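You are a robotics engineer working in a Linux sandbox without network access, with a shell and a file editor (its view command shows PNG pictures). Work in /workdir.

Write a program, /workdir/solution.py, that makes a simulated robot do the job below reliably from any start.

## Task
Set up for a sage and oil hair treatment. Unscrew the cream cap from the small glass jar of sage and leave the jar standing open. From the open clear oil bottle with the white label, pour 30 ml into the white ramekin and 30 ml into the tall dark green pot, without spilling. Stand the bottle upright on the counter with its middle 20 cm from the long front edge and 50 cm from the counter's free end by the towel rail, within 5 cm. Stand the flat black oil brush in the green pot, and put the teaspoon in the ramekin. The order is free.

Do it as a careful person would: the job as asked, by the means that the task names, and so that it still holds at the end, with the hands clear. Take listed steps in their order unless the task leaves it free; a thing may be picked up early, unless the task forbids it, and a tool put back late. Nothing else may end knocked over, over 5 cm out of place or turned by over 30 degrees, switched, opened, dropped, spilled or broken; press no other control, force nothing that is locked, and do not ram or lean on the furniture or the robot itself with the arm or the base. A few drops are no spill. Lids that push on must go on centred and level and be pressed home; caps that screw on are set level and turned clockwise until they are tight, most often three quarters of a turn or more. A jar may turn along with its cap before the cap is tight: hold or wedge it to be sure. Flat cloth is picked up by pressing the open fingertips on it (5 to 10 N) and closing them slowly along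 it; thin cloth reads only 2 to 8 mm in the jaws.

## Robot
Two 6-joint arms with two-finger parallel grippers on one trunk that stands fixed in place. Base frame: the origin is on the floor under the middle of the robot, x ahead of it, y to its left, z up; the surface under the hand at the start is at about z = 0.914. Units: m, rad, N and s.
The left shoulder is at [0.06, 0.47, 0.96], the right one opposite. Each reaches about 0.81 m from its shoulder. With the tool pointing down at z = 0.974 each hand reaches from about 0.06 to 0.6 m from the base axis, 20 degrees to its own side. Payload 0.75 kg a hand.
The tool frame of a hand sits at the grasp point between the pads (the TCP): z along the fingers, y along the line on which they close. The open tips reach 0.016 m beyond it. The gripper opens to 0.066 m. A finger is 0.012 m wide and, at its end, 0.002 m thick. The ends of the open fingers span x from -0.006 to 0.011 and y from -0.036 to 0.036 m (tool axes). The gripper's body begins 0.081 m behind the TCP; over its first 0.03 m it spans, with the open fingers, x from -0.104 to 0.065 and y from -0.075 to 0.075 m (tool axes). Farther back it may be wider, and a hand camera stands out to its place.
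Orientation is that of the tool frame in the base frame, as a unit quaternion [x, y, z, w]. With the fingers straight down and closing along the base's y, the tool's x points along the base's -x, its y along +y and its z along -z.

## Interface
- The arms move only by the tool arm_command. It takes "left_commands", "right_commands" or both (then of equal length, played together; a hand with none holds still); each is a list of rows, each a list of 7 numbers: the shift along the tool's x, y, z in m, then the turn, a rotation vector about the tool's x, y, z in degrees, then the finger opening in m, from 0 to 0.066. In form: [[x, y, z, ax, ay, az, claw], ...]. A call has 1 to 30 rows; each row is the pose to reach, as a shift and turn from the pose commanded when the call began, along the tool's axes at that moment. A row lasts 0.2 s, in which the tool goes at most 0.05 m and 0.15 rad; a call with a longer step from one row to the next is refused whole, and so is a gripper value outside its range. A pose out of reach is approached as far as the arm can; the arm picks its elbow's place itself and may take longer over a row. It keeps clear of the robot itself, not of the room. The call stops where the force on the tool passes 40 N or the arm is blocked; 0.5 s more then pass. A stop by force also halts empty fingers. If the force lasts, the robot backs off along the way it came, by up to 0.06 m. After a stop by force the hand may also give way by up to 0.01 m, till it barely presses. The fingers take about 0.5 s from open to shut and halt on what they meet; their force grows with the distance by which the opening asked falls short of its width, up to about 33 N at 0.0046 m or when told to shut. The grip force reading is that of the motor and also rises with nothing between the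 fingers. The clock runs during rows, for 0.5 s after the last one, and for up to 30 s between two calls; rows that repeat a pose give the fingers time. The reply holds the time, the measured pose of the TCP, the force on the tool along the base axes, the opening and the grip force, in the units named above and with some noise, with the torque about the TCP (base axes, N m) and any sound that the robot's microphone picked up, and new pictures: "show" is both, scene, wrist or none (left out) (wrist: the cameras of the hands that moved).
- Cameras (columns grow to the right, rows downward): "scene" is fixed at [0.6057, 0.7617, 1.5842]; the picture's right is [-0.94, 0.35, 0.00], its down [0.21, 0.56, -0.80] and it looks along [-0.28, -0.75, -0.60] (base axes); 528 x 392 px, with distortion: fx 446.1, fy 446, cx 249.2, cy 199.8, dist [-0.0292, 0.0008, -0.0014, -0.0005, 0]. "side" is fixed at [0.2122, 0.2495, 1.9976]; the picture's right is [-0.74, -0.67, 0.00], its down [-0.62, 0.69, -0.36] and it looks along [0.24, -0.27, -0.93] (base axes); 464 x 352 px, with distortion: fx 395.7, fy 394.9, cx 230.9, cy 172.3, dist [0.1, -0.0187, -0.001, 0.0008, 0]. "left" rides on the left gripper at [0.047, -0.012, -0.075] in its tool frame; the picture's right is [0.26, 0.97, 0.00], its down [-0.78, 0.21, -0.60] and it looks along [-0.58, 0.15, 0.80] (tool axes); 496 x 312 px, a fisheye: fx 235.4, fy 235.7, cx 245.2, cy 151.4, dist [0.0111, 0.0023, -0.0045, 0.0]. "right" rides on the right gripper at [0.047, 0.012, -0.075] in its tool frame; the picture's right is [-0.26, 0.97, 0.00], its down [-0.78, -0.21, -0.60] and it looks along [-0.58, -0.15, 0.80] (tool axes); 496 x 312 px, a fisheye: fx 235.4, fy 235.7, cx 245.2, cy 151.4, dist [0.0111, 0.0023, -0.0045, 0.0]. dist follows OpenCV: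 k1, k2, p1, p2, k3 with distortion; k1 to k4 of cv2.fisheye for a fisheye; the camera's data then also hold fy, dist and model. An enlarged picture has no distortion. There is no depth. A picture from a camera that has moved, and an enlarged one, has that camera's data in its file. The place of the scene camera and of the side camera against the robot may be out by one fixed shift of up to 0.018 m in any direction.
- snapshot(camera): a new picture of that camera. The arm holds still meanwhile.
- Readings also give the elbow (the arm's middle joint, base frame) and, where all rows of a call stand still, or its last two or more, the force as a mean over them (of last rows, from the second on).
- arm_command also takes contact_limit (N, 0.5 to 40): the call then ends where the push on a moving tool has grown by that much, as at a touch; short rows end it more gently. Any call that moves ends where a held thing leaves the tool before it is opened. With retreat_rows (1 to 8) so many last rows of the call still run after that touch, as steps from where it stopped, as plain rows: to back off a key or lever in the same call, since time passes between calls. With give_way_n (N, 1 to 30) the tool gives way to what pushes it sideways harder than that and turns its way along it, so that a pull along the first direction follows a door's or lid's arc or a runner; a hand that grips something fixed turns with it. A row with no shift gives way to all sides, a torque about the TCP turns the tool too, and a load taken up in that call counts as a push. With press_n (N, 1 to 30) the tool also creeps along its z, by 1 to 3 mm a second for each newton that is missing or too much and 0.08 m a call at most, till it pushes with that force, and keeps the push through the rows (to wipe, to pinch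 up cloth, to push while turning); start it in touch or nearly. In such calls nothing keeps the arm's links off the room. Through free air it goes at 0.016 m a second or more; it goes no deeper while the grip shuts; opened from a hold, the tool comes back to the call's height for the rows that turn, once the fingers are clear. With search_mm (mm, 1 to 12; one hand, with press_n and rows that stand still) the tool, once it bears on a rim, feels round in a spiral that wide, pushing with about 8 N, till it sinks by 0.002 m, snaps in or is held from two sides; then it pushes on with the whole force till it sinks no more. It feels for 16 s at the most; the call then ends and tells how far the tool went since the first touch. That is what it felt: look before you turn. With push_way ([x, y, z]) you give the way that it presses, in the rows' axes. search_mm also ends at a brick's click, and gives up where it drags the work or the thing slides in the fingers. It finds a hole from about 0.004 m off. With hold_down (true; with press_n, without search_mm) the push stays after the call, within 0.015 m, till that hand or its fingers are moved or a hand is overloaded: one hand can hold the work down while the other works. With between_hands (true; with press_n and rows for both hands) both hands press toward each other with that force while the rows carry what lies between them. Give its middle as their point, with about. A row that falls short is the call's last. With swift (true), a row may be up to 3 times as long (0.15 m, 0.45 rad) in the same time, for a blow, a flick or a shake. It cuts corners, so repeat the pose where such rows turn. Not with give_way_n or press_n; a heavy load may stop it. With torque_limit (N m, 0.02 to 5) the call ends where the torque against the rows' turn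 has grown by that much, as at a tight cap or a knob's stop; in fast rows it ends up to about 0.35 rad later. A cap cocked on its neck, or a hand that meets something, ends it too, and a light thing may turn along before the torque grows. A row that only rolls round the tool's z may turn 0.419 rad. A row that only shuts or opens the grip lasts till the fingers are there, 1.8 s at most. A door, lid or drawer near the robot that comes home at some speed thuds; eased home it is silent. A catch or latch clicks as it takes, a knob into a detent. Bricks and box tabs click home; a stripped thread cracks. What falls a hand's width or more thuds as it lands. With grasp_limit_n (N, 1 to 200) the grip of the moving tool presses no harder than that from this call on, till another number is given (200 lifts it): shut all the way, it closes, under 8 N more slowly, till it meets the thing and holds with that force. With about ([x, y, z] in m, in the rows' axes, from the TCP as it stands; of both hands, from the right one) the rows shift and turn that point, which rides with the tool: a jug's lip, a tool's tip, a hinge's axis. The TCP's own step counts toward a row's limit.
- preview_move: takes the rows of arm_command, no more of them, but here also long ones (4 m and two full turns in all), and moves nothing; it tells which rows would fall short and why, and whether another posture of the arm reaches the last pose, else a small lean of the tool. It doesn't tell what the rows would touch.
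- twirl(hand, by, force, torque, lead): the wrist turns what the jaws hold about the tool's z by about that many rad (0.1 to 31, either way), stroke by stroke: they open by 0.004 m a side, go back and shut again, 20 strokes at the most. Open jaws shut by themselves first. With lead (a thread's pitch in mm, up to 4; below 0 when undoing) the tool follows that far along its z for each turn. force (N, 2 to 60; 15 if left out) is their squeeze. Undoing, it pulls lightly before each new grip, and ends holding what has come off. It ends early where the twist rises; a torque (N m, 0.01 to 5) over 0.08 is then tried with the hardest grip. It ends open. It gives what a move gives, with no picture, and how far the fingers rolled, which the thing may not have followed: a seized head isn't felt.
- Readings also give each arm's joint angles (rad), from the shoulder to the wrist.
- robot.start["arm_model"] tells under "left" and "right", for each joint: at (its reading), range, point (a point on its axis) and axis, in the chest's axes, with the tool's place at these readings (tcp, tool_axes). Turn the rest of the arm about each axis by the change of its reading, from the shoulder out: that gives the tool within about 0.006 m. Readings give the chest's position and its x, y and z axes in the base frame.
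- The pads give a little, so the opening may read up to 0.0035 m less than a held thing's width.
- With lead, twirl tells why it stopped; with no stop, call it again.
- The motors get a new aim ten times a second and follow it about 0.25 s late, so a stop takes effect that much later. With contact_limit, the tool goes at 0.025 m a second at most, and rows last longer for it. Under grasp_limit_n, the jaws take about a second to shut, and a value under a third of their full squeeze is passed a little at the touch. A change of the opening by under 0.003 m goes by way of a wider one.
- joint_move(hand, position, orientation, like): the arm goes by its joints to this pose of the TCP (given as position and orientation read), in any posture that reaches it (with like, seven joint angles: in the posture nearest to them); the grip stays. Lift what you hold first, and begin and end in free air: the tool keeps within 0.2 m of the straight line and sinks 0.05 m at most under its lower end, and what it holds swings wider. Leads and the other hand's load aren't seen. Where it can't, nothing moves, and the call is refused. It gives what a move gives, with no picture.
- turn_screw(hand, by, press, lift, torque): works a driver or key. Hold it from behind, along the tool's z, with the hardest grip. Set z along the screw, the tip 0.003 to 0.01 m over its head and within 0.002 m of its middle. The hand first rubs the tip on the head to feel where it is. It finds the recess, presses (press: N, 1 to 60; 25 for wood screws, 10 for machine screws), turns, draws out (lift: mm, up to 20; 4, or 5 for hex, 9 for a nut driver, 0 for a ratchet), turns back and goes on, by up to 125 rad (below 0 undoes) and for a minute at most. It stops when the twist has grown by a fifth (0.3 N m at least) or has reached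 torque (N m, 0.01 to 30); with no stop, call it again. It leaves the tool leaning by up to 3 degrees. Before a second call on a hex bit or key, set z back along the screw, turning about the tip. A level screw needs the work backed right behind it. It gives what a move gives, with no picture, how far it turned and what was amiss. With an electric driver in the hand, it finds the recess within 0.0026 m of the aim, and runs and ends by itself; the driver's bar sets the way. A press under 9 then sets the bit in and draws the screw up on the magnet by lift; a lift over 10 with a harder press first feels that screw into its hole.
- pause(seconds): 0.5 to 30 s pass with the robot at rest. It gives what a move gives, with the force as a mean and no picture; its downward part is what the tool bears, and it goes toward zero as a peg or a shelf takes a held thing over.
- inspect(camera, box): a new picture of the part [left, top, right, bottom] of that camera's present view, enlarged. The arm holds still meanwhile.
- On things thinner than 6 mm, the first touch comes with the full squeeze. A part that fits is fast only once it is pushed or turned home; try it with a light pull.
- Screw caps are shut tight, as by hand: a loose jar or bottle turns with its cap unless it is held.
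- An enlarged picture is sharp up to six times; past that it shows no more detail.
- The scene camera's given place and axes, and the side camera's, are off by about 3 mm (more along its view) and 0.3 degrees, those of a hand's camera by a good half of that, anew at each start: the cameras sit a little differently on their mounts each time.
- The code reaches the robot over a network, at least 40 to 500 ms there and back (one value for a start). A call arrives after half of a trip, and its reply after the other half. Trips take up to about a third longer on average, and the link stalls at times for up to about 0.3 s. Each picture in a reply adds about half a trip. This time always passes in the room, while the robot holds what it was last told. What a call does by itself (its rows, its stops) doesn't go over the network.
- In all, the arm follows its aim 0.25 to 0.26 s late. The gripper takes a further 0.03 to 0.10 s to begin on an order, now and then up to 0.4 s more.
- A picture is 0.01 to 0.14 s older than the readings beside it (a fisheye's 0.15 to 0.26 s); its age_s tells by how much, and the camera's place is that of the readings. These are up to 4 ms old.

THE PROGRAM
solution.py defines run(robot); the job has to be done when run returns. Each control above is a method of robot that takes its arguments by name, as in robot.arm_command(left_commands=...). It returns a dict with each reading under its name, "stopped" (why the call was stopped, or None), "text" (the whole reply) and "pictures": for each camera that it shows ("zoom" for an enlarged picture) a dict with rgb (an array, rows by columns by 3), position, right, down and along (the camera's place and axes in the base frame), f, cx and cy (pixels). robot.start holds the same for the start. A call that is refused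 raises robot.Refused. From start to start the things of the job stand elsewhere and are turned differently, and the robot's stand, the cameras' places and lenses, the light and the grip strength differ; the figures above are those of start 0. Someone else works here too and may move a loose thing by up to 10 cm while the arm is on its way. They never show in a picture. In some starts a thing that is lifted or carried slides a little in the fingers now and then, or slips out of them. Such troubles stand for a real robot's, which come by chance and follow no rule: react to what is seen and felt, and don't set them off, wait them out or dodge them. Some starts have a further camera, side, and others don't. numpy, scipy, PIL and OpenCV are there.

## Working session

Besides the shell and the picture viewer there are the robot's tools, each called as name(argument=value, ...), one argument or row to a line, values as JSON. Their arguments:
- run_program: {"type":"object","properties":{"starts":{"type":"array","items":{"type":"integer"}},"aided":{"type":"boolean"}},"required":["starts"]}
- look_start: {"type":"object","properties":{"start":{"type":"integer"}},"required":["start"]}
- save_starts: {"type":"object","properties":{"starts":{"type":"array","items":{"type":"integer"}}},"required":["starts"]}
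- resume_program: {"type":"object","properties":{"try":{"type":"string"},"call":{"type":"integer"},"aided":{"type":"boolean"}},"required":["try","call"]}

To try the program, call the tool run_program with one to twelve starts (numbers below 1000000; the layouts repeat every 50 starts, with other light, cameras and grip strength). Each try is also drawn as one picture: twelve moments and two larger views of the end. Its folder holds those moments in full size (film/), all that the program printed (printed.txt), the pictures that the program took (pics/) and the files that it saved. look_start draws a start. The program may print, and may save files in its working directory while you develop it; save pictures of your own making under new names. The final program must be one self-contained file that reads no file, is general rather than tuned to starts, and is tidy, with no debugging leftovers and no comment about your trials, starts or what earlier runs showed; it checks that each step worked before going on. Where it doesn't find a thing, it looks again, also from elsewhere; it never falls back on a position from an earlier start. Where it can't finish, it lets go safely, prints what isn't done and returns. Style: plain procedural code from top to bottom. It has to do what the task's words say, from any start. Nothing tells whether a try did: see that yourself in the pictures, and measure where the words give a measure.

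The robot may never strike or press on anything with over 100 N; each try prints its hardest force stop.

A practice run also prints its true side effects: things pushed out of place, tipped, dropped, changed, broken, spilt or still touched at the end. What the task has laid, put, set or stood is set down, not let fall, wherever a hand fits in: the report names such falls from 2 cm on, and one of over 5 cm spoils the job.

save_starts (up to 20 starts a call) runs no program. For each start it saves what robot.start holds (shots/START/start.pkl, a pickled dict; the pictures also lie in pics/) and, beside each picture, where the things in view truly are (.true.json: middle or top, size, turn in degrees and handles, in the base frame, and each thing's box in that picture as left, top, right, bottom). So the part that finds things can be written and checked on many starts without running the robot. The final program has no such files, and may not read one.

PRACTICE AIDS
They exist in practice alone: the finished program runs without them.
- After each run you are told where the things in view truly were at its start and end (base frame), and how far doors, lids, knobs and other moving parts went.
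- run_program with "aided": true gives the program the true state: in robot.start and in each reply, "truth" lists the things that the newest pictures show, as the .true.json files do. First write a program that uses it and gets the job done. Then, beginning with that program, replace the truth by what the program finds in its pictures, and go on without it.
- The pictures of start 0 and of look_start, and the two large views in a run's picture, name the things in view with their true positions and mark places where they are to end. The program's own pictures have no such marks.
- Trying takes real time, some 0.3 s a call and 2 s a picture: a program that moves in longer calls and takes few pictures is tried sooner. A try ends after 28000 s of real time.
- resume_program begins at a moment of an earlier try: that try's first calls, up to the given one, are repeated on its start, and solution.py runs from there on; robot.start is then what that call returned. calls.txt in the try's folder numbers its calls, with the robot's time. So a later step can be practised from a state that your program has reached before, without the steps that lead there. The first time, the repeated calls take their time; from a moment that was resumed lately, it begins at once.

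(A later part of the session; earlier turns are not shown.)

```bash
cd /workdir && cat src/d_find.py src/f_look.py
```

```text
# ---------------------------------------------------------------- the things and how they look

PALE, GREEN, DARK, SOLID = range(4)
LABEL_FOOT, BAND_FOOT, LABEL_TOP, BOTTLE_TOP = 0.019, 0.0798, 0.0847, 0.14
JAR_TOP, CAP_HEIGHT = 0.099, 0.016

# Round things, as cylinders: radius, foot, top, colour of the foot, of the wall and of the top (None: no clear edge).
ROUND = {
    "ramekin": [(0.045, 0.038, 0.046, None, PALE, PALE), (0.0425, 0.002, 0.036, SOLID, SOLID, None)],
    "pot": [(0.033, 0.0, 0.1, DARK, DARK, GREEN)],
    "jar": [(0.023, JAR_TOP - CAP_HEIGHT, JAR_TOP, None, SOLID, PALE), (0.0187, 0.004, 0.07, None, SOLID, None)],
    "open jar": [(0.0187, 0.004, 0.071, None, SOLID, SOLID)],
    "cap": [(0.023, 0.0, CAP_HEIGHT, None, SOLID, PALE)],
    "bottle": [(0.0235, LABEL_FOOT, 0.082, None, SOLID, SOLID)],
}
HEIGHT = {"ramekin": 0.046, "pot": 0.1, "jar": JAR_TOP, "open jar": 0.094, "cap": CAP_HEIGHT, "bottle": BOTTLE_TOP}

CLEAR = {"ramekin": 0.55, "pot": 0.4, "jar": 0.5, "open jar": 0.5, "cap": 0.5, "bottle": 0.5, "brush": 0.5, "spoon": 0.45}
WIDTH = {"bottle": 0.046, "jar": 0.044, "open jar": 0.038, "cap": 0.044, "brush": 0.009, "spoon": 0.005}

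# Flat things, as stations along their length: x, half width, height, colour up to the next station.
FLAT = {
    "brush": np.array([(-0.1, 0, 0.005, DARK), (-0.1, 0.0055, 0.005, DARK), (0.045, 0.0055, 0.005, DARK),
                       (0.045, 0.0178, 0.005, DARK), (0.075, 0.0178, 0.005, SOLID), (0.1, 0.0175, 0.005, SOLID),
                       (0.1, 0, 0.005, SOLID)]),
    "spoon": np.array([(x, width, z, SOLID) for x, width, z in (
        (-0.07, 0, 0.002), (-0.066, 0.0047, 0.002), (-0.045, 0.0043, 0.005), (0.015, 0.002, 0.013),
        (0.023, 0.004, 0.011), (0.031, 0.0115, 0.01), (0.044, 0.0145, 0.009), (0.057, 0.012, 0.009),
        (0.066, 0.007, 0.009), (0.07, 0, 0.009))]),
}

# How they rest in their vessels: the x that lies on the rim, possible slopes in degrees, how far the end may slide.
RESTING = {"brush": (-0.003, (64, 68, 72, 76, 80), 0.085), "spoon": (-0.012, (14, 20, 26, 32), 0.03)}


def body_balls(name):
    """Balls (x, y, z, radius in the thing's frame) that cover it."""
    if name in FLAT:
        x, width, z, _ = FLAT[name].T
        along = np.linspace(x[0] + 0.008, x[-1] - 0.008, 12)
        return np.c_[along, 0 * along, np.interp(along, x, z), np.interp(along, x, width) + 0.003]
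    radius, height = ROUND[name][0][0], HEIGHT[name]
    ball = min(radius, 0.7 * height)
    balls = [(0, 0, z, ball) for z in np.linspace(0.6 * ball, height - 0.6 * ball, int(1.5 * height / ball))]
    if name == "bottle":
        return np.array(balls[:-2] + [(0, 0, 0.1, radius), (0, 0, height - 0.008, 0.013)])
    rim = [(*spin(2, a)[:2, 0] * (radius - 0.008), z, 0.01) for a in np.arange(12) * np.pi / 6 for z in (0.008, height - 0.008)]
    return np.array(balls + rim * (ball < radius))


def placed_balls(name, pose):
    balls = body_balls(name)
    return np.c_[apply(pose, balls[:, :3]), balls[:, 3]]


def posts(name):
    """Upright cylinders (x, y, radius, height over the counter) that cover the thing where it is."""
    pose = S.place[name]
    if name in ROUND:
        return [(*pose[:2, 3], ROUND[name][0][0], HEIGHT[name])]
    return [(x, y, radius, z - COUNTER + min(radius, 0.006)) for x, y, z, radius in placed_balls(name, pose)]


def outline(name, eye):
    """Points on the thing's outline as seen from the eye, their outward normals and the colour inside them."""
    lines = []
    if name in FLAT:
        for side in (1, -1):
            corners = FLAT[name][:, :3] * [1, side, 1]
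            for a, b, colour in zip(corners, corners[1:], FLAT[name][:, 3]):
                lines.append((np.linspace(a, b, int(norm(b - a) / 0.005) + 2), np.cross(UP * side, b - a), colour))
    for radius, foot, top, foot_colour, wall_colour, top_colour in ROUND.get(name, ()):
        facing = np.arctan2(eye[1], eye[0])
        half = np.arccos(min(radius / (norm(eye[:2]) + 1e-9), 1))
        for z, colour, way in ((foot, foot_colour, -1), (top, top_colour, 1)):
            first, last = (half, 2 * np.pi - half) if way * (eye[2] - z) > 0 else (-half, half)
            if colour is not None and last > first:
                radial = spin(2, facing + np.linspace(first, last, int((last - first) * radius / 0.004) + 2))[:, :3, 0]
                lines.append((radius * radial + z * UP, radial[1:] + way * UP, colour))
        slant = norm(eye[:2]) / norm(eye - top * UP)
        for radial in spin(2, facing + np.array([-half, half]))[:, :3, 0] if half else ():
            heights = np.linspace(foot, top, int((top - foot) * slant / 0.004) + 2)
            lines.append((radius * radial + np.outer(heights, UP), radial, wall_colour))
    return edge_points(lines, eye)


def edge_points(lines, eye):
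    points, normals, colours = [], [], []
    for line, outward, colour in lines:
        points.append((line[1:] + line[:-1]) / 2)
        normal = np.cross(np.diff(line, axis=0), points[-1] - eye)
        normals.append(normal * np.sign((normal * outward).sum(1))[:, None] / norm(normal, axis=1)[:, None])
        colours += [int(colour)] * len(normal)
    return np.vstack(points), np.vstack(normals), np.array(colours)


def ramp(values, low, high):
    return np.clip((values - low) / (high - low), 0, 1)


def colour_layers(picture):
    """How pale, green, dark and unlike wood each pixel is, and its colour with the wood's grain and glare taken out."""
    rgb = blur(picture["rgb"].astype(np.float32), 0.6) + 1
    red, green, blue = np.moveaxis(rgb, -1, 0)
    sure = (red > 90) & (blue < 0.3 * red) & (green < 0.8 * red)
    picture["even"] = rgb = rgb / (np.median(red[sure]) if sure.mean() > 0.03 else 180)
    red, green, blue = np.moveaxis(rgb, -1, 0)
    span = int(min(0.055 * picture["f"] / max(picture["pose"][2, 3] - COUNTER, 0.1), 150))
    glare = cv2.morphologyEx(blur(blue, span / 12), cv2.MORPH_OPEN, np.ones((span, span)))
    glare = np.clip(1.2 * glare - 0.12, 0, 0.45) * ramp(red, 0.85, 1.0)
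    wood = ramp((blue - glare) / red, 0.27, 0.13) * ramp(green / red, 0.92, 0.82)
    solid, bright = 1 - wood * ramp(red, 0.15, 0.3), np.maximum(red, green)
    plain = solid[..., None] * rgb + (1 - solid[..., None]) * np.float32([0.9, 0.5, 0.0])
    return np.dstack([solid * ramp(bright, 0.55, 0.8) * ramp(green / red, 0.78, 0.88), ramp(red / green, 0.95, 0.75),
                      solid * ramp(bright - glare, 0.9, 0.7), solid]), plain


def paint_balls(mask, picture, balls):
    ray = balls[:, :3] - picture["pose"][:3, 3]
    depth = norm(ray, axis=1) if picture.get("model") == "fisheye" else ray @ picture["pose"][:3, 2]
    ahead = (ray @ picture["pose"][:3, 2] > 0.2 * norm(ray, axis=1)) & (depth > balls[:, 3])
    for pixel, size in zip(project(picture, balls[ahead, :3]), (balls[:, 3] / depth)[ahead]):
        cv2.circle(mask, tuple(int(v) for v in pixel), int(picture["f"] * np.tan(np.arcsin(size))) + 1, 0, -1)


def prepare(picture):
    """Adds the picture's colour layers, and a mask of what the robot and its load do not hide."""
    picture["colours"], picture["plain"] = colour_layers(picture)
    mask = np.ones(picture["rgb"].shape[:2], np.float32)
    for hand in HANDS:
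        gap, tool = S.reply[hand + "_finger_gap"], tool_pose(hand)
        if picture["camera"] != hand:
            centres, radii = arm_balls(hand, joints(hand), gap)
            upper = np.linspace(SHOULDER[hand], true_links(hand, joints(hand))[0][:3, 3], 8)
            paint_balls(mask, picture, np.r_[np.c_[centres, radii + 0.004], np.c_[upper, np.full(8, 0.05)]])
            continue
        for side in (-1, 1):
            corners = [(x, side * (gap / 2 + y), z) for xs, ys, z in FINGER for x in xs for y in ys]
            pixels = project(dict(picture, pose=picture["mount"]), np.linspace(corners, corners[::-1], 5).reshape(-1, 3))
            cv2.fillConvexPoly(mask, cv2.convexHull(pixels.astype(np.int32)), 0)
        mask[shrink(picture["rgb"].max(-1) < 8, 3)] = 0
    picture["free"] = mask
    picture["held"] = {name: tool_pose(hand) @ pose for hand, (name, pose) in S.held.items()}
    return picture


FINGER = [((-0.008, 0.008), (-0.001, 0.004), 0.018), ((-0.033, 0.02), (-0.001, 0.03), -0.045),
          ((-0.04, 0.0), (0.0, 0.045), -0.05)]


def open_view(picture, name, where=None):
    """The mask of what neither the robot nor the other things hide; those behind `where` do not count."""
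    mask, eye = picture["free"].copy(), picture["pose"][:3, 3]
    for other, pose in {**S.place, **picture["held"]}.items():
        if other != name:
            balls = placed_balls(other, pose)
            if where is not None:
                balls = balls[norm(balls[:, :3] - eye, axis=1) < norm(where - eye)]
            paint_balls(mask, picture, balls)
    return mask


def candidates(name, pictures, near=None):
    """The likeliest poses of the thing on the counter, by its colours and its shape."""
    cell = 3 * MAP_STEP
    grid = map_grid(3)
    masks = [open_view(picture, name) for picture in pictures]

    def layer(colour, height):
        total, weight = 0, 1e-3
        for picture, mask in zip(pictures, masks):
            points = grid + height * UP
            size = pixel_size(picture, points)
            smooth = blur(picture["colours"][..., colour], max(0.3, 0.3 * cell / np.percentile(size, 10)))
            image, seen = sample(picture, np.dstack([smooth, mask]), points)
            trust = seen * image[..., 1] / (1 + (size / 0.004) ** 2)
            total, weight = total + trust * image[..., 0], weight + trust
        return (total / weight).astype(np.float32)

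    def contrast(image, inside, around):
        return cv2.filter2D(image, -1, (inside / inside.sum() - around / around.sum()).astype(np.float32))

    x, y = np.meshgrid(*[np.arange(-38, 39) * cell] * 2, indexing="ij")
    scores, yaws = [], [0.0]
    if name in FLAT:
        yaws = np.arange(72) * np.pi / 36
        image, stations = layer(SOLID, 0.006), FLAT[name]
        for yaw in yaws:
            along, across = x * np.cos(yaw) + y * np.sin(yaw), np.abs(y * np.cos(yaw) - x * np.sin(yaw))
            beyond = np.maximum(across - np.interp(along, *stations[1:-1, :2].T), np.abs(along) - stations[-1, 0])
            scores.append(contrast(image, ramp(beyond, cell / 2, -cell / 2), (beyond > cell) & (beyond < 0.012)))
    else:
        radius, foot, top, _, wall_colour, top_colour = ROUND[name][0]
        beyond = np.hypot(x, y) - radius
        inside, around = (beyond < 0) & (beyond > -0.022), (beyond > cell) & (beyond < 0.014)
        scores.append(0.7 * contrast(layer(top_colour, top), inside, around)
                      + 0.3 * contrast(layer(SOLID, HEIGHT[name] / 3), inside, around))
    scores = np.array(scores)
    allowed = ((grid[..., 0] > S.edge) & (grid[..., 0] < S.edge + (0.29 if near is None else 0.36)) & (grid[..., 1] < S.end)
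               & (grid[..., 1] > S.end - 1.0))
    if near is not None:
        allowed &= norm(grid[..., :2] - near[:2, 3], axis=-1) < 0.14
    best, found = np.where(allowed, scores.max(0), -1), []
    while len(found) < 3 and best.max() > 0.15:
        i, j = np.unravel_index(best.argmax(), best.shape)
        found.append((shift(grid[i, j]) @ spin(2, yaws[scores[:, i, j].argmax()]), best[i, j]))
        best[(norm(grid - grid[i, j], axis=-1) < 0.025) | (best < 0.6 * found[0][1])] = -1
    return found


def fit(name, views, spread, frame=np.eye(4), edges=outline, stay=0.0):
    """Shifts and turns the thing, by about `spread` along the frame's axes, until its outline lies on edges.

    Each view is a picture and the thing's expected pose in it. Gives the change of the pose in the thing's own
    frame, the share of the outline that shows as an edge and the share of it that is in view. The pose only
    changes if that puts a share of more than `stay` on edges.
    """
    prepared = []
    for picture, pose in views:
        eye = apply(inv(pose), [picture["pose"][:3, 3]])[0]
        points, normals, colours = edges(name, eye)
        mask = open_view(picture, name, pose[:3, 3])
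        pixel = norm(points - eye, axis=1) / picture["f"]
        local = dict(picture, pose=inv(pose) @ picture["pose"])
        free, seen = sample(local, mask, points[None])
        keep = (seen & (free > 0.9))[0]
        if keep.sum() > 5:
            prepared.append((local, points[keep], normals[keep], colours[keep], pixel[keep], keep.mean()))
    if not prepared:
        return np.eye(4), 0.0, 0.0
    weights = np.array([share / (np.median(pixel) + 0.0007) for *_, pixel, share in prepared])

    def support(changes, reach):
        shares = []
        for local, points, normals, colours, pixel, _ in prepared:
            step = normals * np.maximum(1.3 * pixel, reach)[:, None]
            inner, outer = [project(local, apply(changes, points + way * step)).astype(np.float32) for way in (-1, 1)]
            jump = cv2.remap(local["plain"], inner, None, 1) - cv2.remap(local["plain"], outer, None, 1)
            right = np.take_along_axis(cv2.remap(local["colours"], inner, None, 1), colours[None, :, None], -1)[..., 0]
            shares.append((np.tanh(norm(jump, axis=-1) / 0.3) * (0.2 + 0.8 * right)).mean(1))
        return weights @ shares / weights.sum()

    random = np.random.default_rng(0)
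    mean, scatter = np.zeros(6), np.eye(6)
    for count, reach in ((1500, 0.003), (500, 0.002), (300, 0.0014), (300, 0.001), (300, 0.0007), (300, 0.0005), (300, 0.0004)):
        trials = random.multivariate_normal(mean, scatter, count)
        x = trials * spread
        changes = frame @ shift(x[:, :3]) @ spin(2, x[:, 5]) @ spin(1, x[:, 4]) @ spin(0, x[:, 3]) @ inv(frame)
        scores = support(changes, reach)
        best = np.argsort(0.004 * (trials ** 2 * (spread > 0)).sum(1) - scores)[:20]
        mean, scatter = trials[best].mean(0), 1.5 * np.cov(trials[best].T) + 0.05 * scatter
    unchanged, in_view = support(np.eye(4)[None], reach)[0], max(share for *_, share in prepared)
    if unchanged + stay > scores[best[0]]:
        return np.eye(4), unchanged, in_view
    return changes[best[0]], scores[best[0]], in_view


def refit(name, pictures, pose):
    """The pose of a thing on the counter that is close to this one, how well it fits and how much of it shows."""
    spread = np.array([0.004, 0.004, 0, 0, 0, rad(3) * (name in FLAT)])
    change, quality, share = fit(name, [(picture, pose) for picture in pictures], spread)
    return pose @ change, quality, share


def find(name, pictures, near=None, least=0.0):
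    """The thing's pose on the counter, or None if the pictures do not show it clearly and better than `least`."""
    best, found = 0, None
    for pose, score in candidates(name, pictures, near):
        pose, quality, share = refit(name, pictures, pose)
        if quality > max(CLEAR[name], least) and share > 0.3 and quality + score / 2 > best:
            best, found = quality + score / 2, pose
    return found


def leaning_in(name, vessel, pictures):
    """The pose in which the pictures best show the thing's handle leaning out over the vessel's rim, and how clearly."""
    on_rim, slopes, slide = RESTING[name]
    yaw, skew, slope = combos(rad(np.arange(0, 360, 4)), rad(np.arange(-24, 25, 6)), rad(slopes))
    rim = shift(S.place[vessel][:3, 3]) @ spin(2, yaw) @ shift(0.006 - ROUND[vessel][0][0], 0, HEIGHT[vessel] + 0.002)
    x = np.linspace(FLAT[name][0, 0] + 0.008, on_rim, 14)
    handle = np.c_[x, 0 * x, np.interp(x, *FLAT[name][:, [0, 2]].T)]
    poses = rim @ spin(2, skew) @ spin(1, slope) @ shift(-handle[-1])
    points, scores = apply(poses, handle[:-2]), []
    for picture in pictures:
        across = np.cross(poses[:, None, :3, 0], points - picture["pose"][:3, 3])
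        across *= 0.011 / norm(across, axis=-1, keepdims=True)
        left, middle, right = [sample(picture, picture["plain"], points + way * across)[0] for way in (-1, 0, 1)]
        colour = sample(picture, picture["colours"][..., int(FLAT[name][0, 3])] * picture["free"], points)[0]
        ridge = np.minimum(norm(middle - left, axis=-1), norm(middle - right, axis=-1))
        scores.append((np.tanh(ridge / 0.3) * colour).mean(1))
    score = sum(scores) / max(len(scores), 1) * (norm(points[:, 0] - apply(S.place[name], handle)[0], axis=1) < slide)
    return poses[score.argmax()], score.max()


def find_counter(pictures):
    """Where the wood ends toward the robot and toward the left."""
    grid = map_grid(2)
    wood = np.full(grid.shape[:2], np.nan)
    for picture in pictures:
        image, seen = sample(picture, np.dstack([picture["colours"][..., SOLID], picture["free"]]), grid)
        seen &= (image[..., 1] > 0.9) & (pixel_size(picture, grid) < 0.008)
        wood = np.fmin(wood, np.where(seen, 1 - 2 * image[..., 0], np.nan))
    wood = np.where(wood > 0, wood, np.nan_to_num(wood) / (1 + len(pictures))) * (grid[..., 1] > -0.4)
    counter = np.cumsum(np.cumsum(wood[::-1], 0)[::-1], 1)
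    i, j = np.unravel_index(counter.argmax(), counter.shape)
    S.edge, S.end = grid[i, j, :2]


def sharpen_counter(pictures):
    """Sets the counter's front edge and free end to the first step toward the wood's red, coming from outside."""
    inward, along = np.meshgrid(np.arange(-65, 31) * 0.001, np.arange(0.02, 0.8, 0.004))
    moves = []
    for side, (x, y) in enumerate(((inward, along), (0.4 * along, inward))):
        points = np.stack([S.edge + x, S.end - y, np.full(x.shape, COUNTER)], -1)
        steps = [np.zeros((1, x.shape[1] - 6))]
        for picture in pictures:
            if (picture["pose"][0, 3] > S.edge, picture["pose"][1, 3] < S.end)[side]:
                image, seen = sample(picture, np.dstack([picture["even"] + 0.05, picture["free"]]), points)
                seen &= (image[..., 3] > 0.9) & (pixel_size(picture, points) < 0.0055)
                red = np.log(np.where(seen, image[..., 0], np.nan) / (image[..., 1] + 1e-6))
                steps.append(red[:, 6:] - red[:, :-6])
        step = np.nanpercentile(np.concatenate(steps), 40, axis=0)
        first = (step > 0.25 * step.max()).argmax()
        moves.append(inward[0, 3 + first + step[first:first + 8].argmax()] * (step.max() > 0.05))
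    S.edge, S.end = S.edge + moves[0], S.end - moves[1]


# ---------------------------------------------------------------- keeping track of the things

THINGS = ("pot", "ramekin", "jar", "bottle", "brush", "spoon")
OUTWARD = {"left": 1, "right": -1}

# Where a hand's camera overlooks the counter: x, y (outward), z, heading from straight out of the shoulder, pitch, roll.
LOOKOUTS = ((0.33, 0.22, 1.12, 0, 90, 0), (0.43, 0.22, 1.12, 0, 78, 90), (0.42, 0.12, 1.12, 0, 65, 0),
            (0.48, 0.08, 1.16, -30, 30, -90), (0.45, 0.16, 1.16, 30, 30, 90), (0.4, 0.16, 1.16, 0, 45, 150))


def heading(hand, point):
    return np.arctan2(point[..., 1] - SHOULDER[hand][1], point[..., 0] - SHOULDER[hand][0])


def overlook(hand):
    """Pictures of the counter from the hand's camera."""
    pictures, side = [], OUTWARD[hand]
    for x, y, z, yaw, pitch, roll in LOOKOUTS:
        point = np.array([x, side * y, z])
        options = postures(hand, shift(point) @ aim(heading(hand, point) + side * rad(yaw), rad(pitch), -side * rad(roll)))
        if np.isfinite(strain(options).min()):
            travel(hand, options[strain(options).argmin()], tolerance=0.05)
            pictures.append(hand_picture(hand))
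    park(hand)
    return pictures


def park(hand):
    if np.abs(joints(hand) - READY).max() > rad(8):
        travel(hand, READY, OPEN, tolerance=0.05)


def survey():
    """Maps the counter, calibrates both arms on the map and finds the things."""
    S.fixed = {camera: prepare(dict(picture, camera=camera, pose=camera_pose(picture)))
               for camera, picture in S.robot.start["pictures"].items() if camera not in HANDS}
    main = "side" if "side" in S.fixed else "scene"
    find_counter(list(S.fixed.values()))
    tiles = [fixed_picture(main, [(x + dx, y + dy, COUNTER) for dx in (-0.13, 0.13) for dy in (-0.17, 0.17)])
             for x in (0.37, 0.62) for y in (-0.42, -0.1, 0.22)]
    tiles = [tile for tile in tiles if tile] + [S.fixed[main]]
    build_map(tiles)
    for camera, picture in S.fixed.items():
        pose = picture["pose"]
        if camera != main and register(picture)[0] < 0.6:
            picture["pose"] = pose
    views = [picture for hand in HANDS for picture in overlook(hand)]
    if min(len(S.sightings[hand]) for hand in HANDS) < 3:
        raise GiveUp("the hand cameras cannot find their place on the counter")
    place_map(tiles[:-1] + list(S.fixed.values()) + views)
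    find_counter(list(S.fixed.values()) + views)
    sharpen_counter(list(S.fixed.values()) + views)
    pictures = [fixed_picture(camera) for camera in S.fixed] + [view for view in views if view["pose"][2, 2] < -0.6]
    for name in THINGS:
        pose = find(name, pictures)
        if pose is not None:
            S.place[name] = pose
    build_map(tiles)


def track(name, pictures):
    """Finds the thing at or near its last place. Tells whether it is found or merely hidden."""
    known = S.place[name]
    pose, quality, share = refit(name, pictures, known)
    hidden = share < 0.15
    if hidden or quality < CLEAR[name] + 0.15:
        elsewhere = find(name, pictures, known, 0.1 + (CLEAR[name] if hidden else quality))
        if elsewhere is None and (hidden or quality < CLEAR[name]):
            return hidden or quality > CLEAR[name] - 0.1
        pose = pose if elsewhere is None else elsewhere
    if name in ROUND:
        pose[:3, :3] = known[:3, :3]
    S.label_known &= name != "bottle" or norm(pose[:3, 3] - known[:3, 3]) < 0.015
    S.place[name] = pose
    return True


def lose(name):
    S.lost[name] = S.place.pop(name)
    raise GiveUp(f"the {name} is no longer where it was")


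def check_place(name, pictures=()):
    """Measures the thing's place anew, in close-ups and in these pictures."""
    if not track(name, close_ups(S.place[name]) + list(pictures)):
        lose(name)


def look_over():
    """Checks with the fixed cameras that the things which they can see have not been moved."""
    pictures = [fixed_picture(camera) for camera in S.fixed]
    for name in sorted(set(S.place) - S.stowed):
        known = S.place[name]
        pose, quality, share = refit(name, pictures, known)
        if share > 0.5 and (quality < CLEAR[name] + 0.1 or norm(pose[:3, 3] - known[:3, 3]) > 0.01):
            track(name, close_ups(S.place[name]))
            if norm(S.place[name][:3, 3] - known[:3, 3]) < (0.03 if name == "bottle" else 0.012):
                S.place[name] = known


def close_ups(pose):
    """Enlarged pictures of the fixed cameras round this place."""
    corners = apply(shift(pose[:3, 3]), np.array(combos([-0.12, 0.12], [-0.12, 0.12], [0, 0.1])).T)
    return [picture for picture in (fixed_picture(camera, corners) for camera in S.fixed) if picture]


def look_down_on(pose):
    """A picture of this place from a free hand, in a list that is empty if no hand gets there."""
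    turn, pitch, height = combos(rad([0, -30, 30]), rad([90, 75, 60, 45]), [0.19, 0.24])
    options = []
    for hand in set(HANDS) - set(S.held):
        poses = shift(*pose[:2, 3], COUNTER) @ aim(heading(hand, pose[:3, 3]) + turn, pitch) @ shift(0, 0, -height / np.sin(pitch))
        cost, q = rate(hand, poses[:, None], OPEN)
        cost += height / np.sin(pitch) / 0.05
        options.append((cost.min(), hand, q[cost.argmin(), 0]))
    cost, hand, q = min(options, default=(np.inf, None, None))
    if np.isinf(cost):
        return []
    travel(hand, q, OPEN, tolerance=0.05)
    picture = hand_picture(hand)
    park(hand)
    return [picture]


def search(name):
    """Looks for a thing whose place is not known, spot by spot, from the fixed cameras and from the hands."""
    near = S.lost.get(name)
    spots = [shift(S.edge + 0.14, S.end - y, COUNTER) for y in (0.55, 0.35, 0.15, 0.75)]
    if near is not None:
        spots = [shift(*near[:2, 3], COUNTER)] + sorted(spots, key=lambda spot: norm(spot[:2, 3] - near[:2, 3]))
    pictures = [fixed_picture(camera) for camera in S.fixed]
    for spot in spots:
        for look in (close_ups, look_down_on):
            pictures += look(spot)
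            pose = find(name, pictures, near if spot is spots[0] else None)
            if pose is not None:
                S.place[name] = pose
                S.label_known &= name != "bottle"
                return
    raise GiveUp(f"the {name} cannot be found")


def look_at(name, hand):
    """Measures the place of the thing in front of the hand anew."""
    picture = hand_picture(hand)
    if name == "bottle":
        if not see_bottle(picture):
            check_place(name)
            if not see_bottle(picture):
                lose(name)
        return
    pose, quality, share = refit(name, [picture], S.place[name])
    if quality > CLEAR[name] + 0.15 and share > 0.3:
        S.place[name] = pose
    else:
        check_place(name, [picture])


def see_bottle(picture):
    """Measures the standing bottle and its label in a picture from its side. Tells whether it is there."""
    pose, outline_shows = find_shoulder(picture, S.place["bottle"])
    pose, quality = fit_bottle(picture, turn_to_label(picture, pose), [0.004, 0.001, 0.002, 0, 0, rad(5)])
    if quality < max(0.8, 1.5 - outline_shows):
        return False
    pose[2, 3] = COUNTER
    S.place["bottle"], S.label_known = pose, True
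    return True


def look_in_hand(hand):
    """Measures how the held thing sits in the fingers."""
    check_grip(hand)
    picture = hand_picture(hand)
    name, grip = S.held[hand]
    tool = tool_pose(hand)
    expected = tool @ grip
    if name == "bottle":
        pose, quality, miss = fit_label(picture, expected, expected)
        if quality > 0.8 and miss < 0.0003:
            return picture
        rough = fit_bottle(picture, expected, [0.003, 0.001, 0.007, rad(0.3), rad(2.5), rad(4)])[0]
        pose, quality = max((pose, quality + 0.02), fit_label(picture, rough, expected)[:2], key=lambda pair: pair[1])
    elif name in FLAT:
        spread = np.array([0.004, 0.0015, 0.001, 0, rad(4), rad(0.7)])
        change, quality, _ = fit(name, [(picture, expected)], spread, inv(grip) @ shift(0, 0, 0.012), stay=0.1)
        pose = expected @ change
    else:
        return picture
    if quality > 0.65:
        S.held[hand] = (name, inv(tool) @ pose)
    return picture
```

```bash
cd /workdir && sleep 100; ps aux | grep plan.py | grep -v grep | wc -l; cat v/o1.txt v/o2.txt | cut -c1-200 | grep -E 'While|Not done|rror' ; wc -l v/o1.txt v/o2.txt; tail -3 v/o1.txt | cut -c1-200; cat dev/mk.sh; cat dev/dbg.py
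```

```text
0
   25 v/o1.txt
   25 v/o2.txt
   50 total
72 294s 33c Rg_bottle:9.8* Rpour:6.9 Rpour:1.2 Rstand_bot:1.4 Rg_spoon:1.9 Rstow:1.3 Rg_jar:0.0 Rtake_cap_:1.1 Lg_jar:1.2 Rg_jar:0.0 Rset_aside:0.2 Rg_open ja:0.0 Rreturn_ja:0.0 Lg_brush:0.2 Lstow:0.0
73 291s 29c Lg_bottle:8.6 Lpour:1.6 Lpour:1.2 Lstand_bot:1.0 Lg_spoon:1.1 Lstow:0.3 Rg_jar:0.0 Rtake_cap_:1.1 Lg_jar:1.3 Rg_jar:0.0 Rset_aside:0.2 Rg_open ja:0.0 Rreturn_ja:0.0 Lg_brush:0.2 Lstow:0.0 
74 305s 31c Rg_bottle:12.0 Rset_aside:1.8 Rg_bottle:0.8 Rpour:2.8 Rpour:1.2 Rstand_bot:0.9 Rg_spoon:1.7 Rstow:0.6 Rg_jar:0.0 Rtake_cap_:1.2 Lg_jar:1.3 Rg_jar:0.0 Rset_aside:0.2 Rg_open ja:0.0 Rreturn_
#!/bin/bash
# mk.sh [extra dev file]: debug build;  mk.sh final: the plain program
cd /workdir
if [ "$1" = final ]; then cat src/[a-y]_*.py > solution.py; else cat src/[a-y]_*.py dev/dbg.py ${1:+dev/$1.py} > solution.py; fi
python3 -m py_compile solution.py; python3 -m pyflakes solution.py 2>/dev/null | head; date


# ======== debugging layer (not part of the final program)
import pickle, time as _time, sys as _sys, copy as _copy, os as _os
LOG=[]; TXT=[]; PICS=[]; TRUTH={}; CKPT={}
TN={'jar':'sage jar','open jar':'sage jar','bottle':'coconut oil bottle','ramekin':'oil dish','pot':'brush pot','brush':'oil brush','spoon':'teaspoon','cap':'spice jar lid'}
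def say(*a):
    TXT.append(f"[{len(LOG)} p{len(PICS)-1} t{S.reply['clock']:.0f}] "+' '.join(np.array2string(x,precision=4,suppress_small=True,max_line_width=200) if isinstance(x,np.ndarray) else (f'{x:.3g}' if isinstance(x,(float,np.floating)) else str(x)) for x in a))
_print=print
def print(*a): _print(*a); say('PRINT',*a)
_call=call
def call(control,**arguments):
    t0=_time.time(); r=_call(control,**arguments)
    LOG.append(dict(control=control,args=arguments,r={k:v for k,v in r.items() if k!='pictures'},wall=_time.time()-t0))
    if control not in('snapshot','inspect'):
        ex=[l for l in r['text'].split('\n') if l.strip() and not l.startswith(('left_','right_','chest','clock','stops so far')) and 'allow' not in l]
        if ex: say('REPLY',control,' | '.join(ex)[:400])
    if r.get('truth'): TRUTH.update({t['name']:t for t in r['truth']})
    return r
def state(): return _copy.deepcopy({k:v for k,v in vars(S).items() if k not in('robot','map','fixed','sightings','reply','troubles')})
def bare(p): return {k:v for k,v in p.items() if k not in('colours','plain','even','free')}
def keep(p):
    if p is not None:
        p['n']=len(LOG); p['i']=len(PICS); p['S']=dict(state(),reply={k:v for k,v in S.reply.items() if k not in('pictures','truth','text','arm_model')}); p['truth']=dict(TRUTH)
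        f=_sys._getframe(2); p['why']=[]
        while f and f.f_code.co_name!='run': p['why'].append(f.f_code.co_name); f=f.f_back
        PICS.append(p)
        if len(PICS)>24:
            PICS[-24]=bare(PICS[-24])
    return p
_hp=hand_picture; _reg=register; _fp=fixed_picture
def hand_picture(hand): return keep(_hp(hand))
def fixed_picture(camera,points=None): return keep(_fp(camera,points))
def register(picture,search=False):
    a=picture['pose']; m=_reg(picture,search); j=untwist(inv(a)@picture['pose'])
    say('  reg',picture.get('camera'),round(m[0],2),int(m[1]),(j[:3]*1000).round(1),np.degrees(j[3:]).round(1)); return m
def off(name,pose):
    t=TRUTH.get(TN[name])
    if not t: return ''
    c=apply(pose,[[0,0,{'brush':.004,'spoon':.007,'jar':.047}.get(name,HEIGHT.get(name,0)/2)]])[0]
    return f"true{((c-t['centre'])*1000).round().astype(int).tolist()} yaw{np.degrees(wrap(np.arctan2(pose[1,0],pose[0,0])-rad(t['yaw']))):.0f} tilt{np.degrees(np.arccos(np.clip(pose[2,2],-1,1))):.0f}/{t.get('tilt')}"
def wrapped(name,after):
    f=globals()[name]
    def g(*a,**k):
        before=state(); r=f(*a,**k); after(before,r,*a,**k); return r
    globals()[name]=g
def delta(a,b): j=untwist(inv(a)@b); return f"d{(j[:3]*1000).round(1).tolist()} r{np.degrees(j[3:]).round(1).tolist()}"
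_fit=fit
def fit(name,views,*a,**k):
    r=_fit(name,views,*a,**k)
    if _sys._getframe(3).f_code.co_name not in('look_over','g') or _sys._getframe(1).f_code.co_name!='refit': say('   fit',name,[p.get('i') for p,_ in views][:3],r[1],r[2],delta(np.eye(4),r[0]))
    return r
wrapped('look_at',lambda b,r,name,hand: say('look_at',name,hand,delta(b['place'][name],S.place[name]),off(name,S.place[name])))
wrapped('look_in_hand',lambda b,r,hand: say('in_hand',hand,S.held[hand][0],delta(b['held'][hand][1],S.held[hand][1]),'gap',S.reply[hand+'_finger_gap'],off(S.held[hand][0],tool_pose(hand)@S.held[hand][1])))
wrapped('look_over',lambda b,r: [say('look_over MOVED',n,delta(b['place'][n],S.place[n]),off(n,S.place[n])) for n in S.place if n in b['place'] and not np.allclose(b['place'][n],S.place[n])])
wrapped('search',lambda b,r,n: say('SEARCH',n,off(n,S.place[n])))
wrapped('survey',lambda b,r: say('survey',list(S.fixed),S.edge,S.end,(np.array([S.edge+.135,S.end-.78])-TRUTH['counter front']['top'][:2]).round(3) if TRUTH else '',[n+' '+off(n,p) for n,p in S.place.items()],[np.degrees(S.error[h][:6]).round(1) for h in HANDS]))
wrapped('oil_level',lambda b,r,p,pose,low,high: say('LEVEL',r,low,high,'window',np.degrees(window_angle(inv(p['pose']@inv(p['mount']))@pose))))
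wrapped('tip',lambda b,r,hand,amount,side: say('TIP',hand,amount,f'{np.degrees(tilt_for(amount)):.2f} {np.degrees(r[0]):.2f}',r[1]))
wrapped('pour_some',lambda b,r,hand,name,amount,side: say('POURED',name,f"want {amount:.1f} got {b['oil']-S.oil:.1f} sum {S.poured[name]:.1f} left {S.oil:.1f} e {np.degrees(S.tilt_error):.2f} miss {mouth_miss(hand,name,side)*1e3:.1f}"))
wrapped('fingers',lambda b,r,hand,claw: say('fingers',hand,claw,r,'z',tool_pose(hand)[2,3]-COUNTER,'F',np.array(S.reply[hand+'_contact_force'])))
wrapped('glide',lambda b,r,hand,pose,**k: say(' glide',hand,r,((tool_pose(hand)[:3,3]-pose[:3,3])*1000).round(1)) if k.get('rounds') in (0,1,4) else None)
wrapped('reach',lambda b,r,hand,*a: say('reach',hand,np.degrees(r[1][[0,-1]]).round().astype(int).tolist()))
wrapped('check_place',lambda b,r,name,*a: say('check_place',name,delta(b['place'][name],S.place[name]),off(name,S.place[name])))
wrapped('roll_to',lambda b,r,hand,a,*k: say(' roll',hand,np.degrees([a,joints(hand)[5]]).round(1),[(tool_pose(h)[:3,3]*1e3).round().astype(int).tolist() for h in HANDS],S.reply[hand+'_finger_gap']) if _sys._getframe(2).f_code.co_name=='unscrew' else None)
wrapped('fit_label',lambda b,r,p,pose,e: say('   fit label',r[1],r[2]*1e3,delta(pose,r[0])))
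_attempt=attempt
def attempt(text,step,*a,**kw):
    import traceback
    if not text.startswith('find'): say('=====',text); CKPT[len(LOG)]=dict(state(),sightings=_copy.deepcopy(S.sightings),text=text)
    if any(k in text for k in SKIP): return False
    def logged(*a):
        try: step(*a)
        except GiveUp: raise
        except Exception: TXT.append(traceback.format_exc()); raise
    try: return _attempt(text,logged,*a,**kw)
    except Exception:
        TXT.append(traceback.format_exc()); _print(traceback.format_exc()[-500:])
        try: recover()
        except Exception: TXT.append(traceback.format_exc())
    finally: open('trace.txt','w').write('\n'.join(TXT)+'\n')
_run=run
def run(robot):
    import traceback
    TRUTH.update({t['name']:t for t in robot.start.get('truth',[])})
    if NO_SIDE(robot): robot.start['pictures'].pop('side',None)
    t0=_time.time()
    try: _run(robot)
    except Exception:
        TXT.append(traceback.format_exc()); _print(traceback.format_exc()[-600:])
    TXT.append(f'real {_time.time()-t0:.0f} cpu {_time.process_time():.0f} poured {S.poured}')
    def packed(p): p=bare(p); p['rgb']=cv2.imencode('.png',p['rgb'])[1]; return p
    for k in range(0,len(PICS),25): pickle.dump([packed(p) for p in PICS[k:k+25]],open(f'p{k//25:02d}.pkl','wb'))
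    pickle.dump(dict(start=robot.start,log=LOG,ckpt=CKPT,S=dict(state(),sightings=S.sightings,fixed={c:bare(p) for c,p in S.fixed.items()}),map={c:v[:2] for c,v in getattr(S,'map',{}).items()}),open('log.pkl','wb'))
    open('trace.txt','w').write('\n'.join(TXT)+'\n')
SKIP=()
def NO_SIDE(robot): return int(abs(robot.start['pictures']['scene']['position'][0])*1e4)%3==0
```

```bash
cd /workdir && grep -c . v/o1.txt; cat v/o1.txt v/o2.txt | grep -v 'All done' | cut -c1-100 | head -3; cat v/o1.txt v/o2.txt | awk '{print $NF}' | sort | uniq -c | sort -rn | head -5;  bash dev/mk.sh
```

```text
25
     50 done.
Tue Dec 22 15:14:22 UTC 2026
```

run_program(
  starts=[7,26,39,33,43,48],
  aided=true,
)

```text
start 7: the program ran to its end; ended at 783 s after 440 calls; force stops 0; side effects: none; picture: runs/014_start7/film.png
truly, at the start (base frame, m): sage jar middle [0.412, -0.176, 0.961], turned 145.0 degrees; coconut oil bottle middle [0.502, -0.167, 0.984], turned 47.0 degrees; oil dish middle [0.531, 0.04, 0.937], turned 4.0 degrees; brush pot middle [0.538, 0.172, 0.964], turned -26.0 degrees; counter front top [0.435, -0.4, 0.914], turned -180.0 degrees; oil brush middle [0.45, 0.277, 0.918], turned 166.0 degrees; teaspoon middle [0.36, -0.02, 0.921], turned -178.0 degrees; spice jar lid middle [0.412, -0.176, 1.005], turned 145.0 degrees
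truly, at the end (base frame, m): sage jar middle [0.415, -0.172, 0.961], turned 145.0 degrees; coconut oil bottle middle [0.497, -0.123, 0.984], turned 87.0 degrees; oil dish middle [0.53, 0.045, 0.937], turned -1.0 degrees; brush pot middle [0.538, 0.172, 0.964], turned -26.0 degrees; counter front top [0.435, -0.4, 0.914], turned -180.0 degrees; oil brush middle [0.555, 0.156, 1.013], turned 138.0 degrees; teaspoon middle [0.555, 0.028, 0.955], turned 139.0 degrees; spice jar lid middle [0.358, -0.24, 0.922], turned 93.0 degrees
truly, parts that move: pink clip lever turns from 0 (shut) to 34 (open) degrees: -0 at the start, -0 to -0 on the way, -0 at the end; black clip lever turns from 0 (shut) to 34 (open) degrees: -0 at the start, -0 to -0 on the way, -0 at the end; teal clip lever turns from 0 (shut) to 34 (open) degrees: -0 at the start, -0 to -0 on the way, -0 at the end; brown claw clip wing turns from 0 (shut) to 58 (open) degrees: -0 at the start, -0 to -0 on the way, -0 at the end; curling iron clamp turns from 0 (shut) to 24 (open) degrees: -0 at the start, -0 to -0 on the way, -0 at the end; top end chest drawer slides from 0 (shut) to 455 (open) mm: 0 at the start, 0 to 0 on the way, 0 at the end; second end chest drawer slides from 0 (shut) to 455 (open) mm: 0 at the start, 0 to 0 on the way, 0 at the end; curling iron dial turns from 0 (shut) to 240 (open) degrees: 0 at the start, 0 to 0 on the way, 0 at the end
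All done.

start 26: the program ran to its end; ended at 650 s after 360 calls; force stops 0; side effects: none; picture: runs/014_start26/film.png
truly, at the start (base frame, m): sage jar middle [0.445, -0.197, 0.961], turned -161.0 degrees; coconut oil bottle middle [0.536, -0.217, 0.984], turned 34.0 degrees; oil dish middle [0.497, -0.012, 0.937], turned 72.0 degrees; brush pot middle [0.479, 0.124, 0.964], turned 9.0 degrees; counter front top [0.485, -0.45, 0.914], turned -180.0 degrees; oil brush middle [0.582, 0.184, 0.918], turned 97.0 degrees; teaspoon middle [0.366, -0.016, 0.921], turned -90.0 degrees; spice jar lid middle [0.445, -0.197, 1.005], turned -161.0 degrees
truly, at the end (base frame, m): sage jar middle [0.444, -0.198, 0.961], turned -160.0 degrees; coconut oil bottle middle [0.548, -0.174, 0.984], turned 123.0 degrees; oil dish middle [0.497, -0.012, 0.937], turned 72.0 degrees; brush pot middle [0.478, 0.122, 0.964], turned 5.0 degrees; counter front top [0.485, -0.45, 0.914], turned -180.0 degrees; oil brush middle [0.481, 0.145, 1.02], turned -102.0 degrees; teaspoon middle [0.511, 0.014, 0.955], turned -120.0 degrees; spice jar lid middle [0.497, -0.294, 0.922], turned 139.0 degrees
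truly, parts that move: black clip lever turns from 0 (shut) to 34 (open) degrees: -0 at the start, -0 to -0 on the way, -0 at the end; pink clip lever turns from 0 (shut) to 34 (open) degrees: -0 at the start, -0 to -0 on the way, -0 at the end; teal clip lever turns from 0 (shut) to 34 (open) degrees: -0 at the start, -0 to -0 on the way, -0 at the end; brown claw clip wing turns from 0 (shut) to 58 (open) degrees: -0 at the start, -0 to -0 on the way, -0 at the end; top end chest drawer slides from 0 (shut) to 455 (open) mm: 0 at the start, 0 to 0 on the way, 0 at the end; curling iron clamp turns from 0 (shut) to 24 (open) degrees: -0 at the start, -0 to -0 on the way, -0 at the end; second end chest drawer slides from 0 (shut) to 455 (open) mm: 0 at the start, 0 to 0 on the way, 0 at the end; curling iron dial turns from 0 (shut) to 240 (open) degrees: 0 at the start, 0 to 0 on the way, 0 at the end
All done.

start 39: the program ran to its end; ended at 702 s after 454 calls; force stops 0; side effects: none; picture: runs/014_start39/film.png
truly, at the start (base frame, m): sage jar middle [0.595, -0.327, 0.961], turned 129.0 degrees; coconut oil bottle middle [0.531, -0.172, 0.984], turned 61.0 degrees; oil dish middle [0.616, 0.003, 0.937], turned -170.0 degrees; brush pot middle [0.536, 0.127, 0.964], turned -130.0 degrees; counter front top [0.485, -0.45, 0.914], turned -180.0 degrees; oil brush middle [0.445, 0.226, 0.918], turned 6.0 degrees; teaspoon middle [0.437, -0.03, 0.921], turned 162.0 degrees; spice jar lid middle [0.595, -0.327, 1.005], turned 129.0 degrees
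truly, at the end (base frame, m): sage jar middle [0.6, -0.329, 0.961], turned 128.0 degrees; coconut oil bottle middle [0.548, -0.17, 0.984], turned -12.0 degrees; oil dish middle [0.595, 0.002, 0.937], turned -163.0 degrees; brush pot middle [0.536, 0.127, 0.964], turned -130.0 degrees; counter front top [0.485, -0.45, 0.914], turned -180.0 degrees; oil brush middle [0.536, 0.104, 1.014], turned 93.0 degrees; teaspoon middle [0.558, 0.01, 0.958], turned -44.0 degrees; spice jar lid middle [0.442, -0.201, 0.922], turned 85.0 degrees
truly, parts that move: black clip lever turns from 0 (shut) to 34 (open) degrees: -0 at the start, -0 to -0 on the way, -0 at the end; pink clip lever turns from 0 (shut) to 34 (open) degrees: -0 at the start, -0 to -0 on the way, -0 at the end; teal clip lever turns from 0 (shut) to 34 (open) degrees: -0 at the start, -0 to -0 on the way, -0 at the end; top end chest drawer slides from 0 (shut) to 455 (open) mm: 0 at the start, 0 to 0 on the way, 0 at the end; curling iron clamp turns from 0 (shut) to 24 (open) degrees: -0 at the start, -0 to -0 on the way, -0 at the end; brown claw clip wing turns from 0 (shut) to 58 (open) degrees: -0 at the start, -0 to -0 on the way, -0 at the end; second end chest drawer slides from 0 (shut) to 455 (open) mm: 0 at the start, 0 to 0 on the way, 0 at the end; curling iron dial turns from 0 (shut) to 240 (open) degrees: 0 at the start, 0 to 0 on the way, 0 at the end
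While trying to put the teaspoon in the ramekin: the spoon is not seen in the ramekin.
While trying to put the teaspoon in the ramekin: the spoon is no longer where it was.
While trying to put the teaspoon in the ramekin: the right hand has no room or reach.
While trying to put the teaspoon in the ramekin: the right hand has no room or reach.
While trying to put the teaspoon in the ramekin: the right hand has no room or reach.
While trying to put the teaspoon in the ramekin: the right hand has no room or reach.
Not done: put the teaspoon in the ramekin.

start 33: the program ran to its end; ended at 683 s after 399 calls; force stops 0; side effects: none; picture: runs/014_start33/film.png
truly, at the start (base frame, m): sage jar middle [0.517, -0.291, 0.961], turned -112.0 degrees; coconut oil bottle middle [0.555, -0.208, 0.984], turned -81.0 degrees; oil dish middle [0.594, -0.053, 0.937], turned 135.0 degrees; brush pot middle [0.462, 0.065, 0.964], turned 19.0 degrees; counter front top [0.485, -0.5, 0.914], turned -180.0 degrees; oil brush middle [0.517, 0.17, 0.918], turned -165.0 degrees; teaspoon middle [0.475, -0.115, 0.921], turned -105.0 degrees; spice jar lid middle [0.517, -0.291, 1.005], turned -112.0 degrees
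truly, at the end (base frame, m): sage jar middle [0.519, -0.292, 0.961], turned -112.0 degrees; coconut oil bottle middle [0.55, -0.221, 0.984], turned 117.0 degrees; oil dish middle [0.594, -0.053, 0.937], turned 135.0 degrees; brush pot middle [0.462, 0.065, 0.964], turned 19.0 degrees; counter front top [0.485, -0.5, 0.914], turned -180.0 degrees; oil brush middle [0.485, 0.068, 1.014], turned -169.0 degrees; teaspoon middle [0.6, -0.016, 0.957], turned -98.0 degrees; spice jar lid middle [0.436, -0.191, 0.922], turned -156.0 degrees
truly, parts that move: black clip lever turns from 0 (shut) to 34 (open) degrees: -0 at the start, -0 to -0 on the way, -0 at the end; pink clip lever turns from 0 (shut) to 34 (open) degrees: -0 at the start, -0 to -0 on the way, -0 at the end; teal clip lever turns from 0 (shut) to 34 (open) degrees: -0 at the start, -0 to -0 on the way, -0 at the end; top end chest drawer slides from 0 (shut) to 455 (open) mm: 0 at the start, 0 to 0 on the way, 0 at the end; curling iron clamp turns from 0 (shut) to 24 (open) degrees: -0 at the start, -0 to -0 on the way, -0 at the end; second end chest drawer slides from 0 (shut) to 455 (open) mm: 0 at the start, 0 to 0 on the way, 0 at the end; curling iron dial turns from 0 (shut) to 240 (open) degrees: 0 at the start, 0 to 0 on the way, 0 at the end; brown claw clip wing turns from 0 (shut) to 58 (open) degrees: -0 at the start, -0 to -0 on the way, -0 at the end
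While trying to pour 30 ml into the ramekin: the right hand has no room or reach.
While trying to pour 30 ml into the ramekin: the right hand has no room or reach.
While trying to pour 30 ml into the ramekin: the right hand has no room or reach.
While trying to pour 30 ml into the ramekin: the right hand has no room or reach.
While trying to pour 30 ml into the pot: the right hand has no room or reach.
While trying to pour 30 ml into the pot: the right hand has no room or reach.
While trying to pour 30 ml into the pot: the right hand has no room or reach.
While trying to pour 30 ml into the pot: the right hand has no room or reach.
While trying to pour 30 ml into the ramekin: the bottle has been moved.
While trying to pour 30 ml into the ramekin: the bottle has been moved.
While trying to pour 30 ml into the pot: the oil's level does not show.
Not done: pour 30 ml into the ramekin.

start 43: the program ran to its end; ended at 616 s after 445 calls; force stops 0; side effects: none; picture: runs/014_start43/film.png
truly, at the start (base frame, m): sage jar middle [0.458, -0.196, 0.961], turned 163.0 degrees; coconut oil bottle middle [0.486, -0.016, 0.984], turned 130.0 degrees; oil dish middle [0.408, 0.118, 0.937], turned -125.0 degrees; brush pot middle [0.534, 0.175, 0.964], turned -105.0 degrees; counter front top [0.435, -0.4, 0.914], turned -180.0 degrees; oil brush middle [0.385, 0.275, 0.918], turned -179.0 degrees; teaspoon middle [0.365, -0.04, 0.921], turned 104.0 degrees; spice jar lid middle [0.458, -0.196, 1.005], turned 163.0 degrees
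truly, at the end (base frame, m): sage jar middle [0.454, -0.196, 0.961], turned 153.0 degrees; coconut oil bottle middle [0.502, -0.126, 0.984], turned 87.0 degrees; oil dish middle [0.408, 0.118, 0.937], turned -125.0 degrees; brush pot middle [0.534, 0.175, 0.964], turned -105.0 degrees; counter front top [0.435, -0.4, 0.914], turned -180.0 degrees; oil brush middle [0.552, 0.16, 1.013], turned 139.0 degrees; teaspoon middle [0.402, 0.086, 0.956], turned 80.0 degrees; spice jar lid middle [0.387, -0.153, 0.922], turned 84.0 degrees
truly, parts that move: pink clip lever turns from 0 (shut) to 34 (open) degrees: -0 at the start, -0 to -0 on the way, -0 at the end; black clip lever turns from 0 (shut) to 34 (open) degrees: -0 at the start, -0 to -0 on the way, -0 at the end; teal clip lever turns from 0 (shut) to 34 (open) degrees: -0 at the start, -0 to -0 on the way, -0 at the end; brown claw clip wing turns from 0 (shut) to 58 (open) degrees: -0 at the start, -0 to -0 on the way, -0 at the end; curling iron clamp turns from 0 (shut) to 24 (open) degrees: -0 at the start, -0 to -0 on the way, -0 at the end; second end chest drawer slides from 0 (shut) to 455 (open) mm: 0 at the start, 0 to 0 on the way, 0 at the end; top end chest drawer slides from 0 (shut) to 455 (open) mm: 0 at the start, 0 to 0 on the way, 0 at the end; curling iron dial turns from 0 (shut) to 240 (open) degrees: 0 at the start, 0 to 0 on the way, 0 at the end
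All done.

start 48: the program ran to its end; ended at 776 s after 509 calls; force stops 1, the hardest at 40 N; side effects: none; picture: runs/014_start48/film.png
truly, at the start (base frame, m): sage jar middle [0.495, -0.253, 0.961], turned -52.0 degrees; coconut oil bottle middle [0.549, -0.045, 0.984], turned -61.0 degrees; oil dish middle [0.57, 0.05, 0.937], turned 180.0 degrees; brush pot middle [0.541, 0.168, 0.964], turned 62.0 degrees; counter front top [0.485, -0.4, 0.914], turned -180.0 degrees; oil brush middle [0.398, 0.244, 0.918], turned 62.0 degrees; teaspoon middle [0.426, -0.006, 0.921], turned 79.0 degrees; spice jar lid middle [0.495, -0.253, 1.005], turned -52.0 degrees
truly, at the end (base frame, m): sage jar middle [0.494, -0.253, 0.961], turned -62.0 degrees; coconut oil bottle middle [0.547, -0.122, 0.984], turned 102.0 degrees; oil dish middle [0.569, 0.051, 0.937], turned 179.0 degrees; brush pot middle [0.541, 0.168, 0.964], turned 62.0 degrees; counter front top [0.485, -0.4, 0.914], turned -180.0 degrees; oil brush middle [0.545, 0.145, 1.013], turned 100.0 degrees; teaspoon middle [0.594, 0.029, 0.956], turned 137.0 degrees; spice jar lid middle [0.436, -0.179, 0.922], turned -131.0 degrees
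truly, parts that move: pink clip lever turns from 0 (shut) to 34 (open) degrees: -0 at the start, -0 to -0 on the way, -0 at the end; black clip lever turns from 0 (shut) to 34 (open) degrees: -0 at the start, -0 to -0 on the way, -0 at the end; teal clip lever turns from 0 (shut) to 34 (open) degrees: -0 at the start, -0 to -0 on the way, -0 at the end; brown claw clip wing turns from 0 (shut) to 58 (open) degrees: -0 at the start, -0 to -0 on the way, -0 at the end; top end chest drawer slides from 0 (shut) to 455 (open) mm: 0 at the start, 0 to 0 on the way, 0 at the end; curling iron clamp turns from 0 (shut) to 24 (open) degrees: -0 at the start, -0 to -0 on the way, -0 at the end; curling iron dial turns from 0 (shut) to 240 (open) degrees: 0 at the start, 0 to 0 on the way, 0 at the end
While trying to pour 30 ml into the ramekin: a straight move is out of reach.
All done.
```

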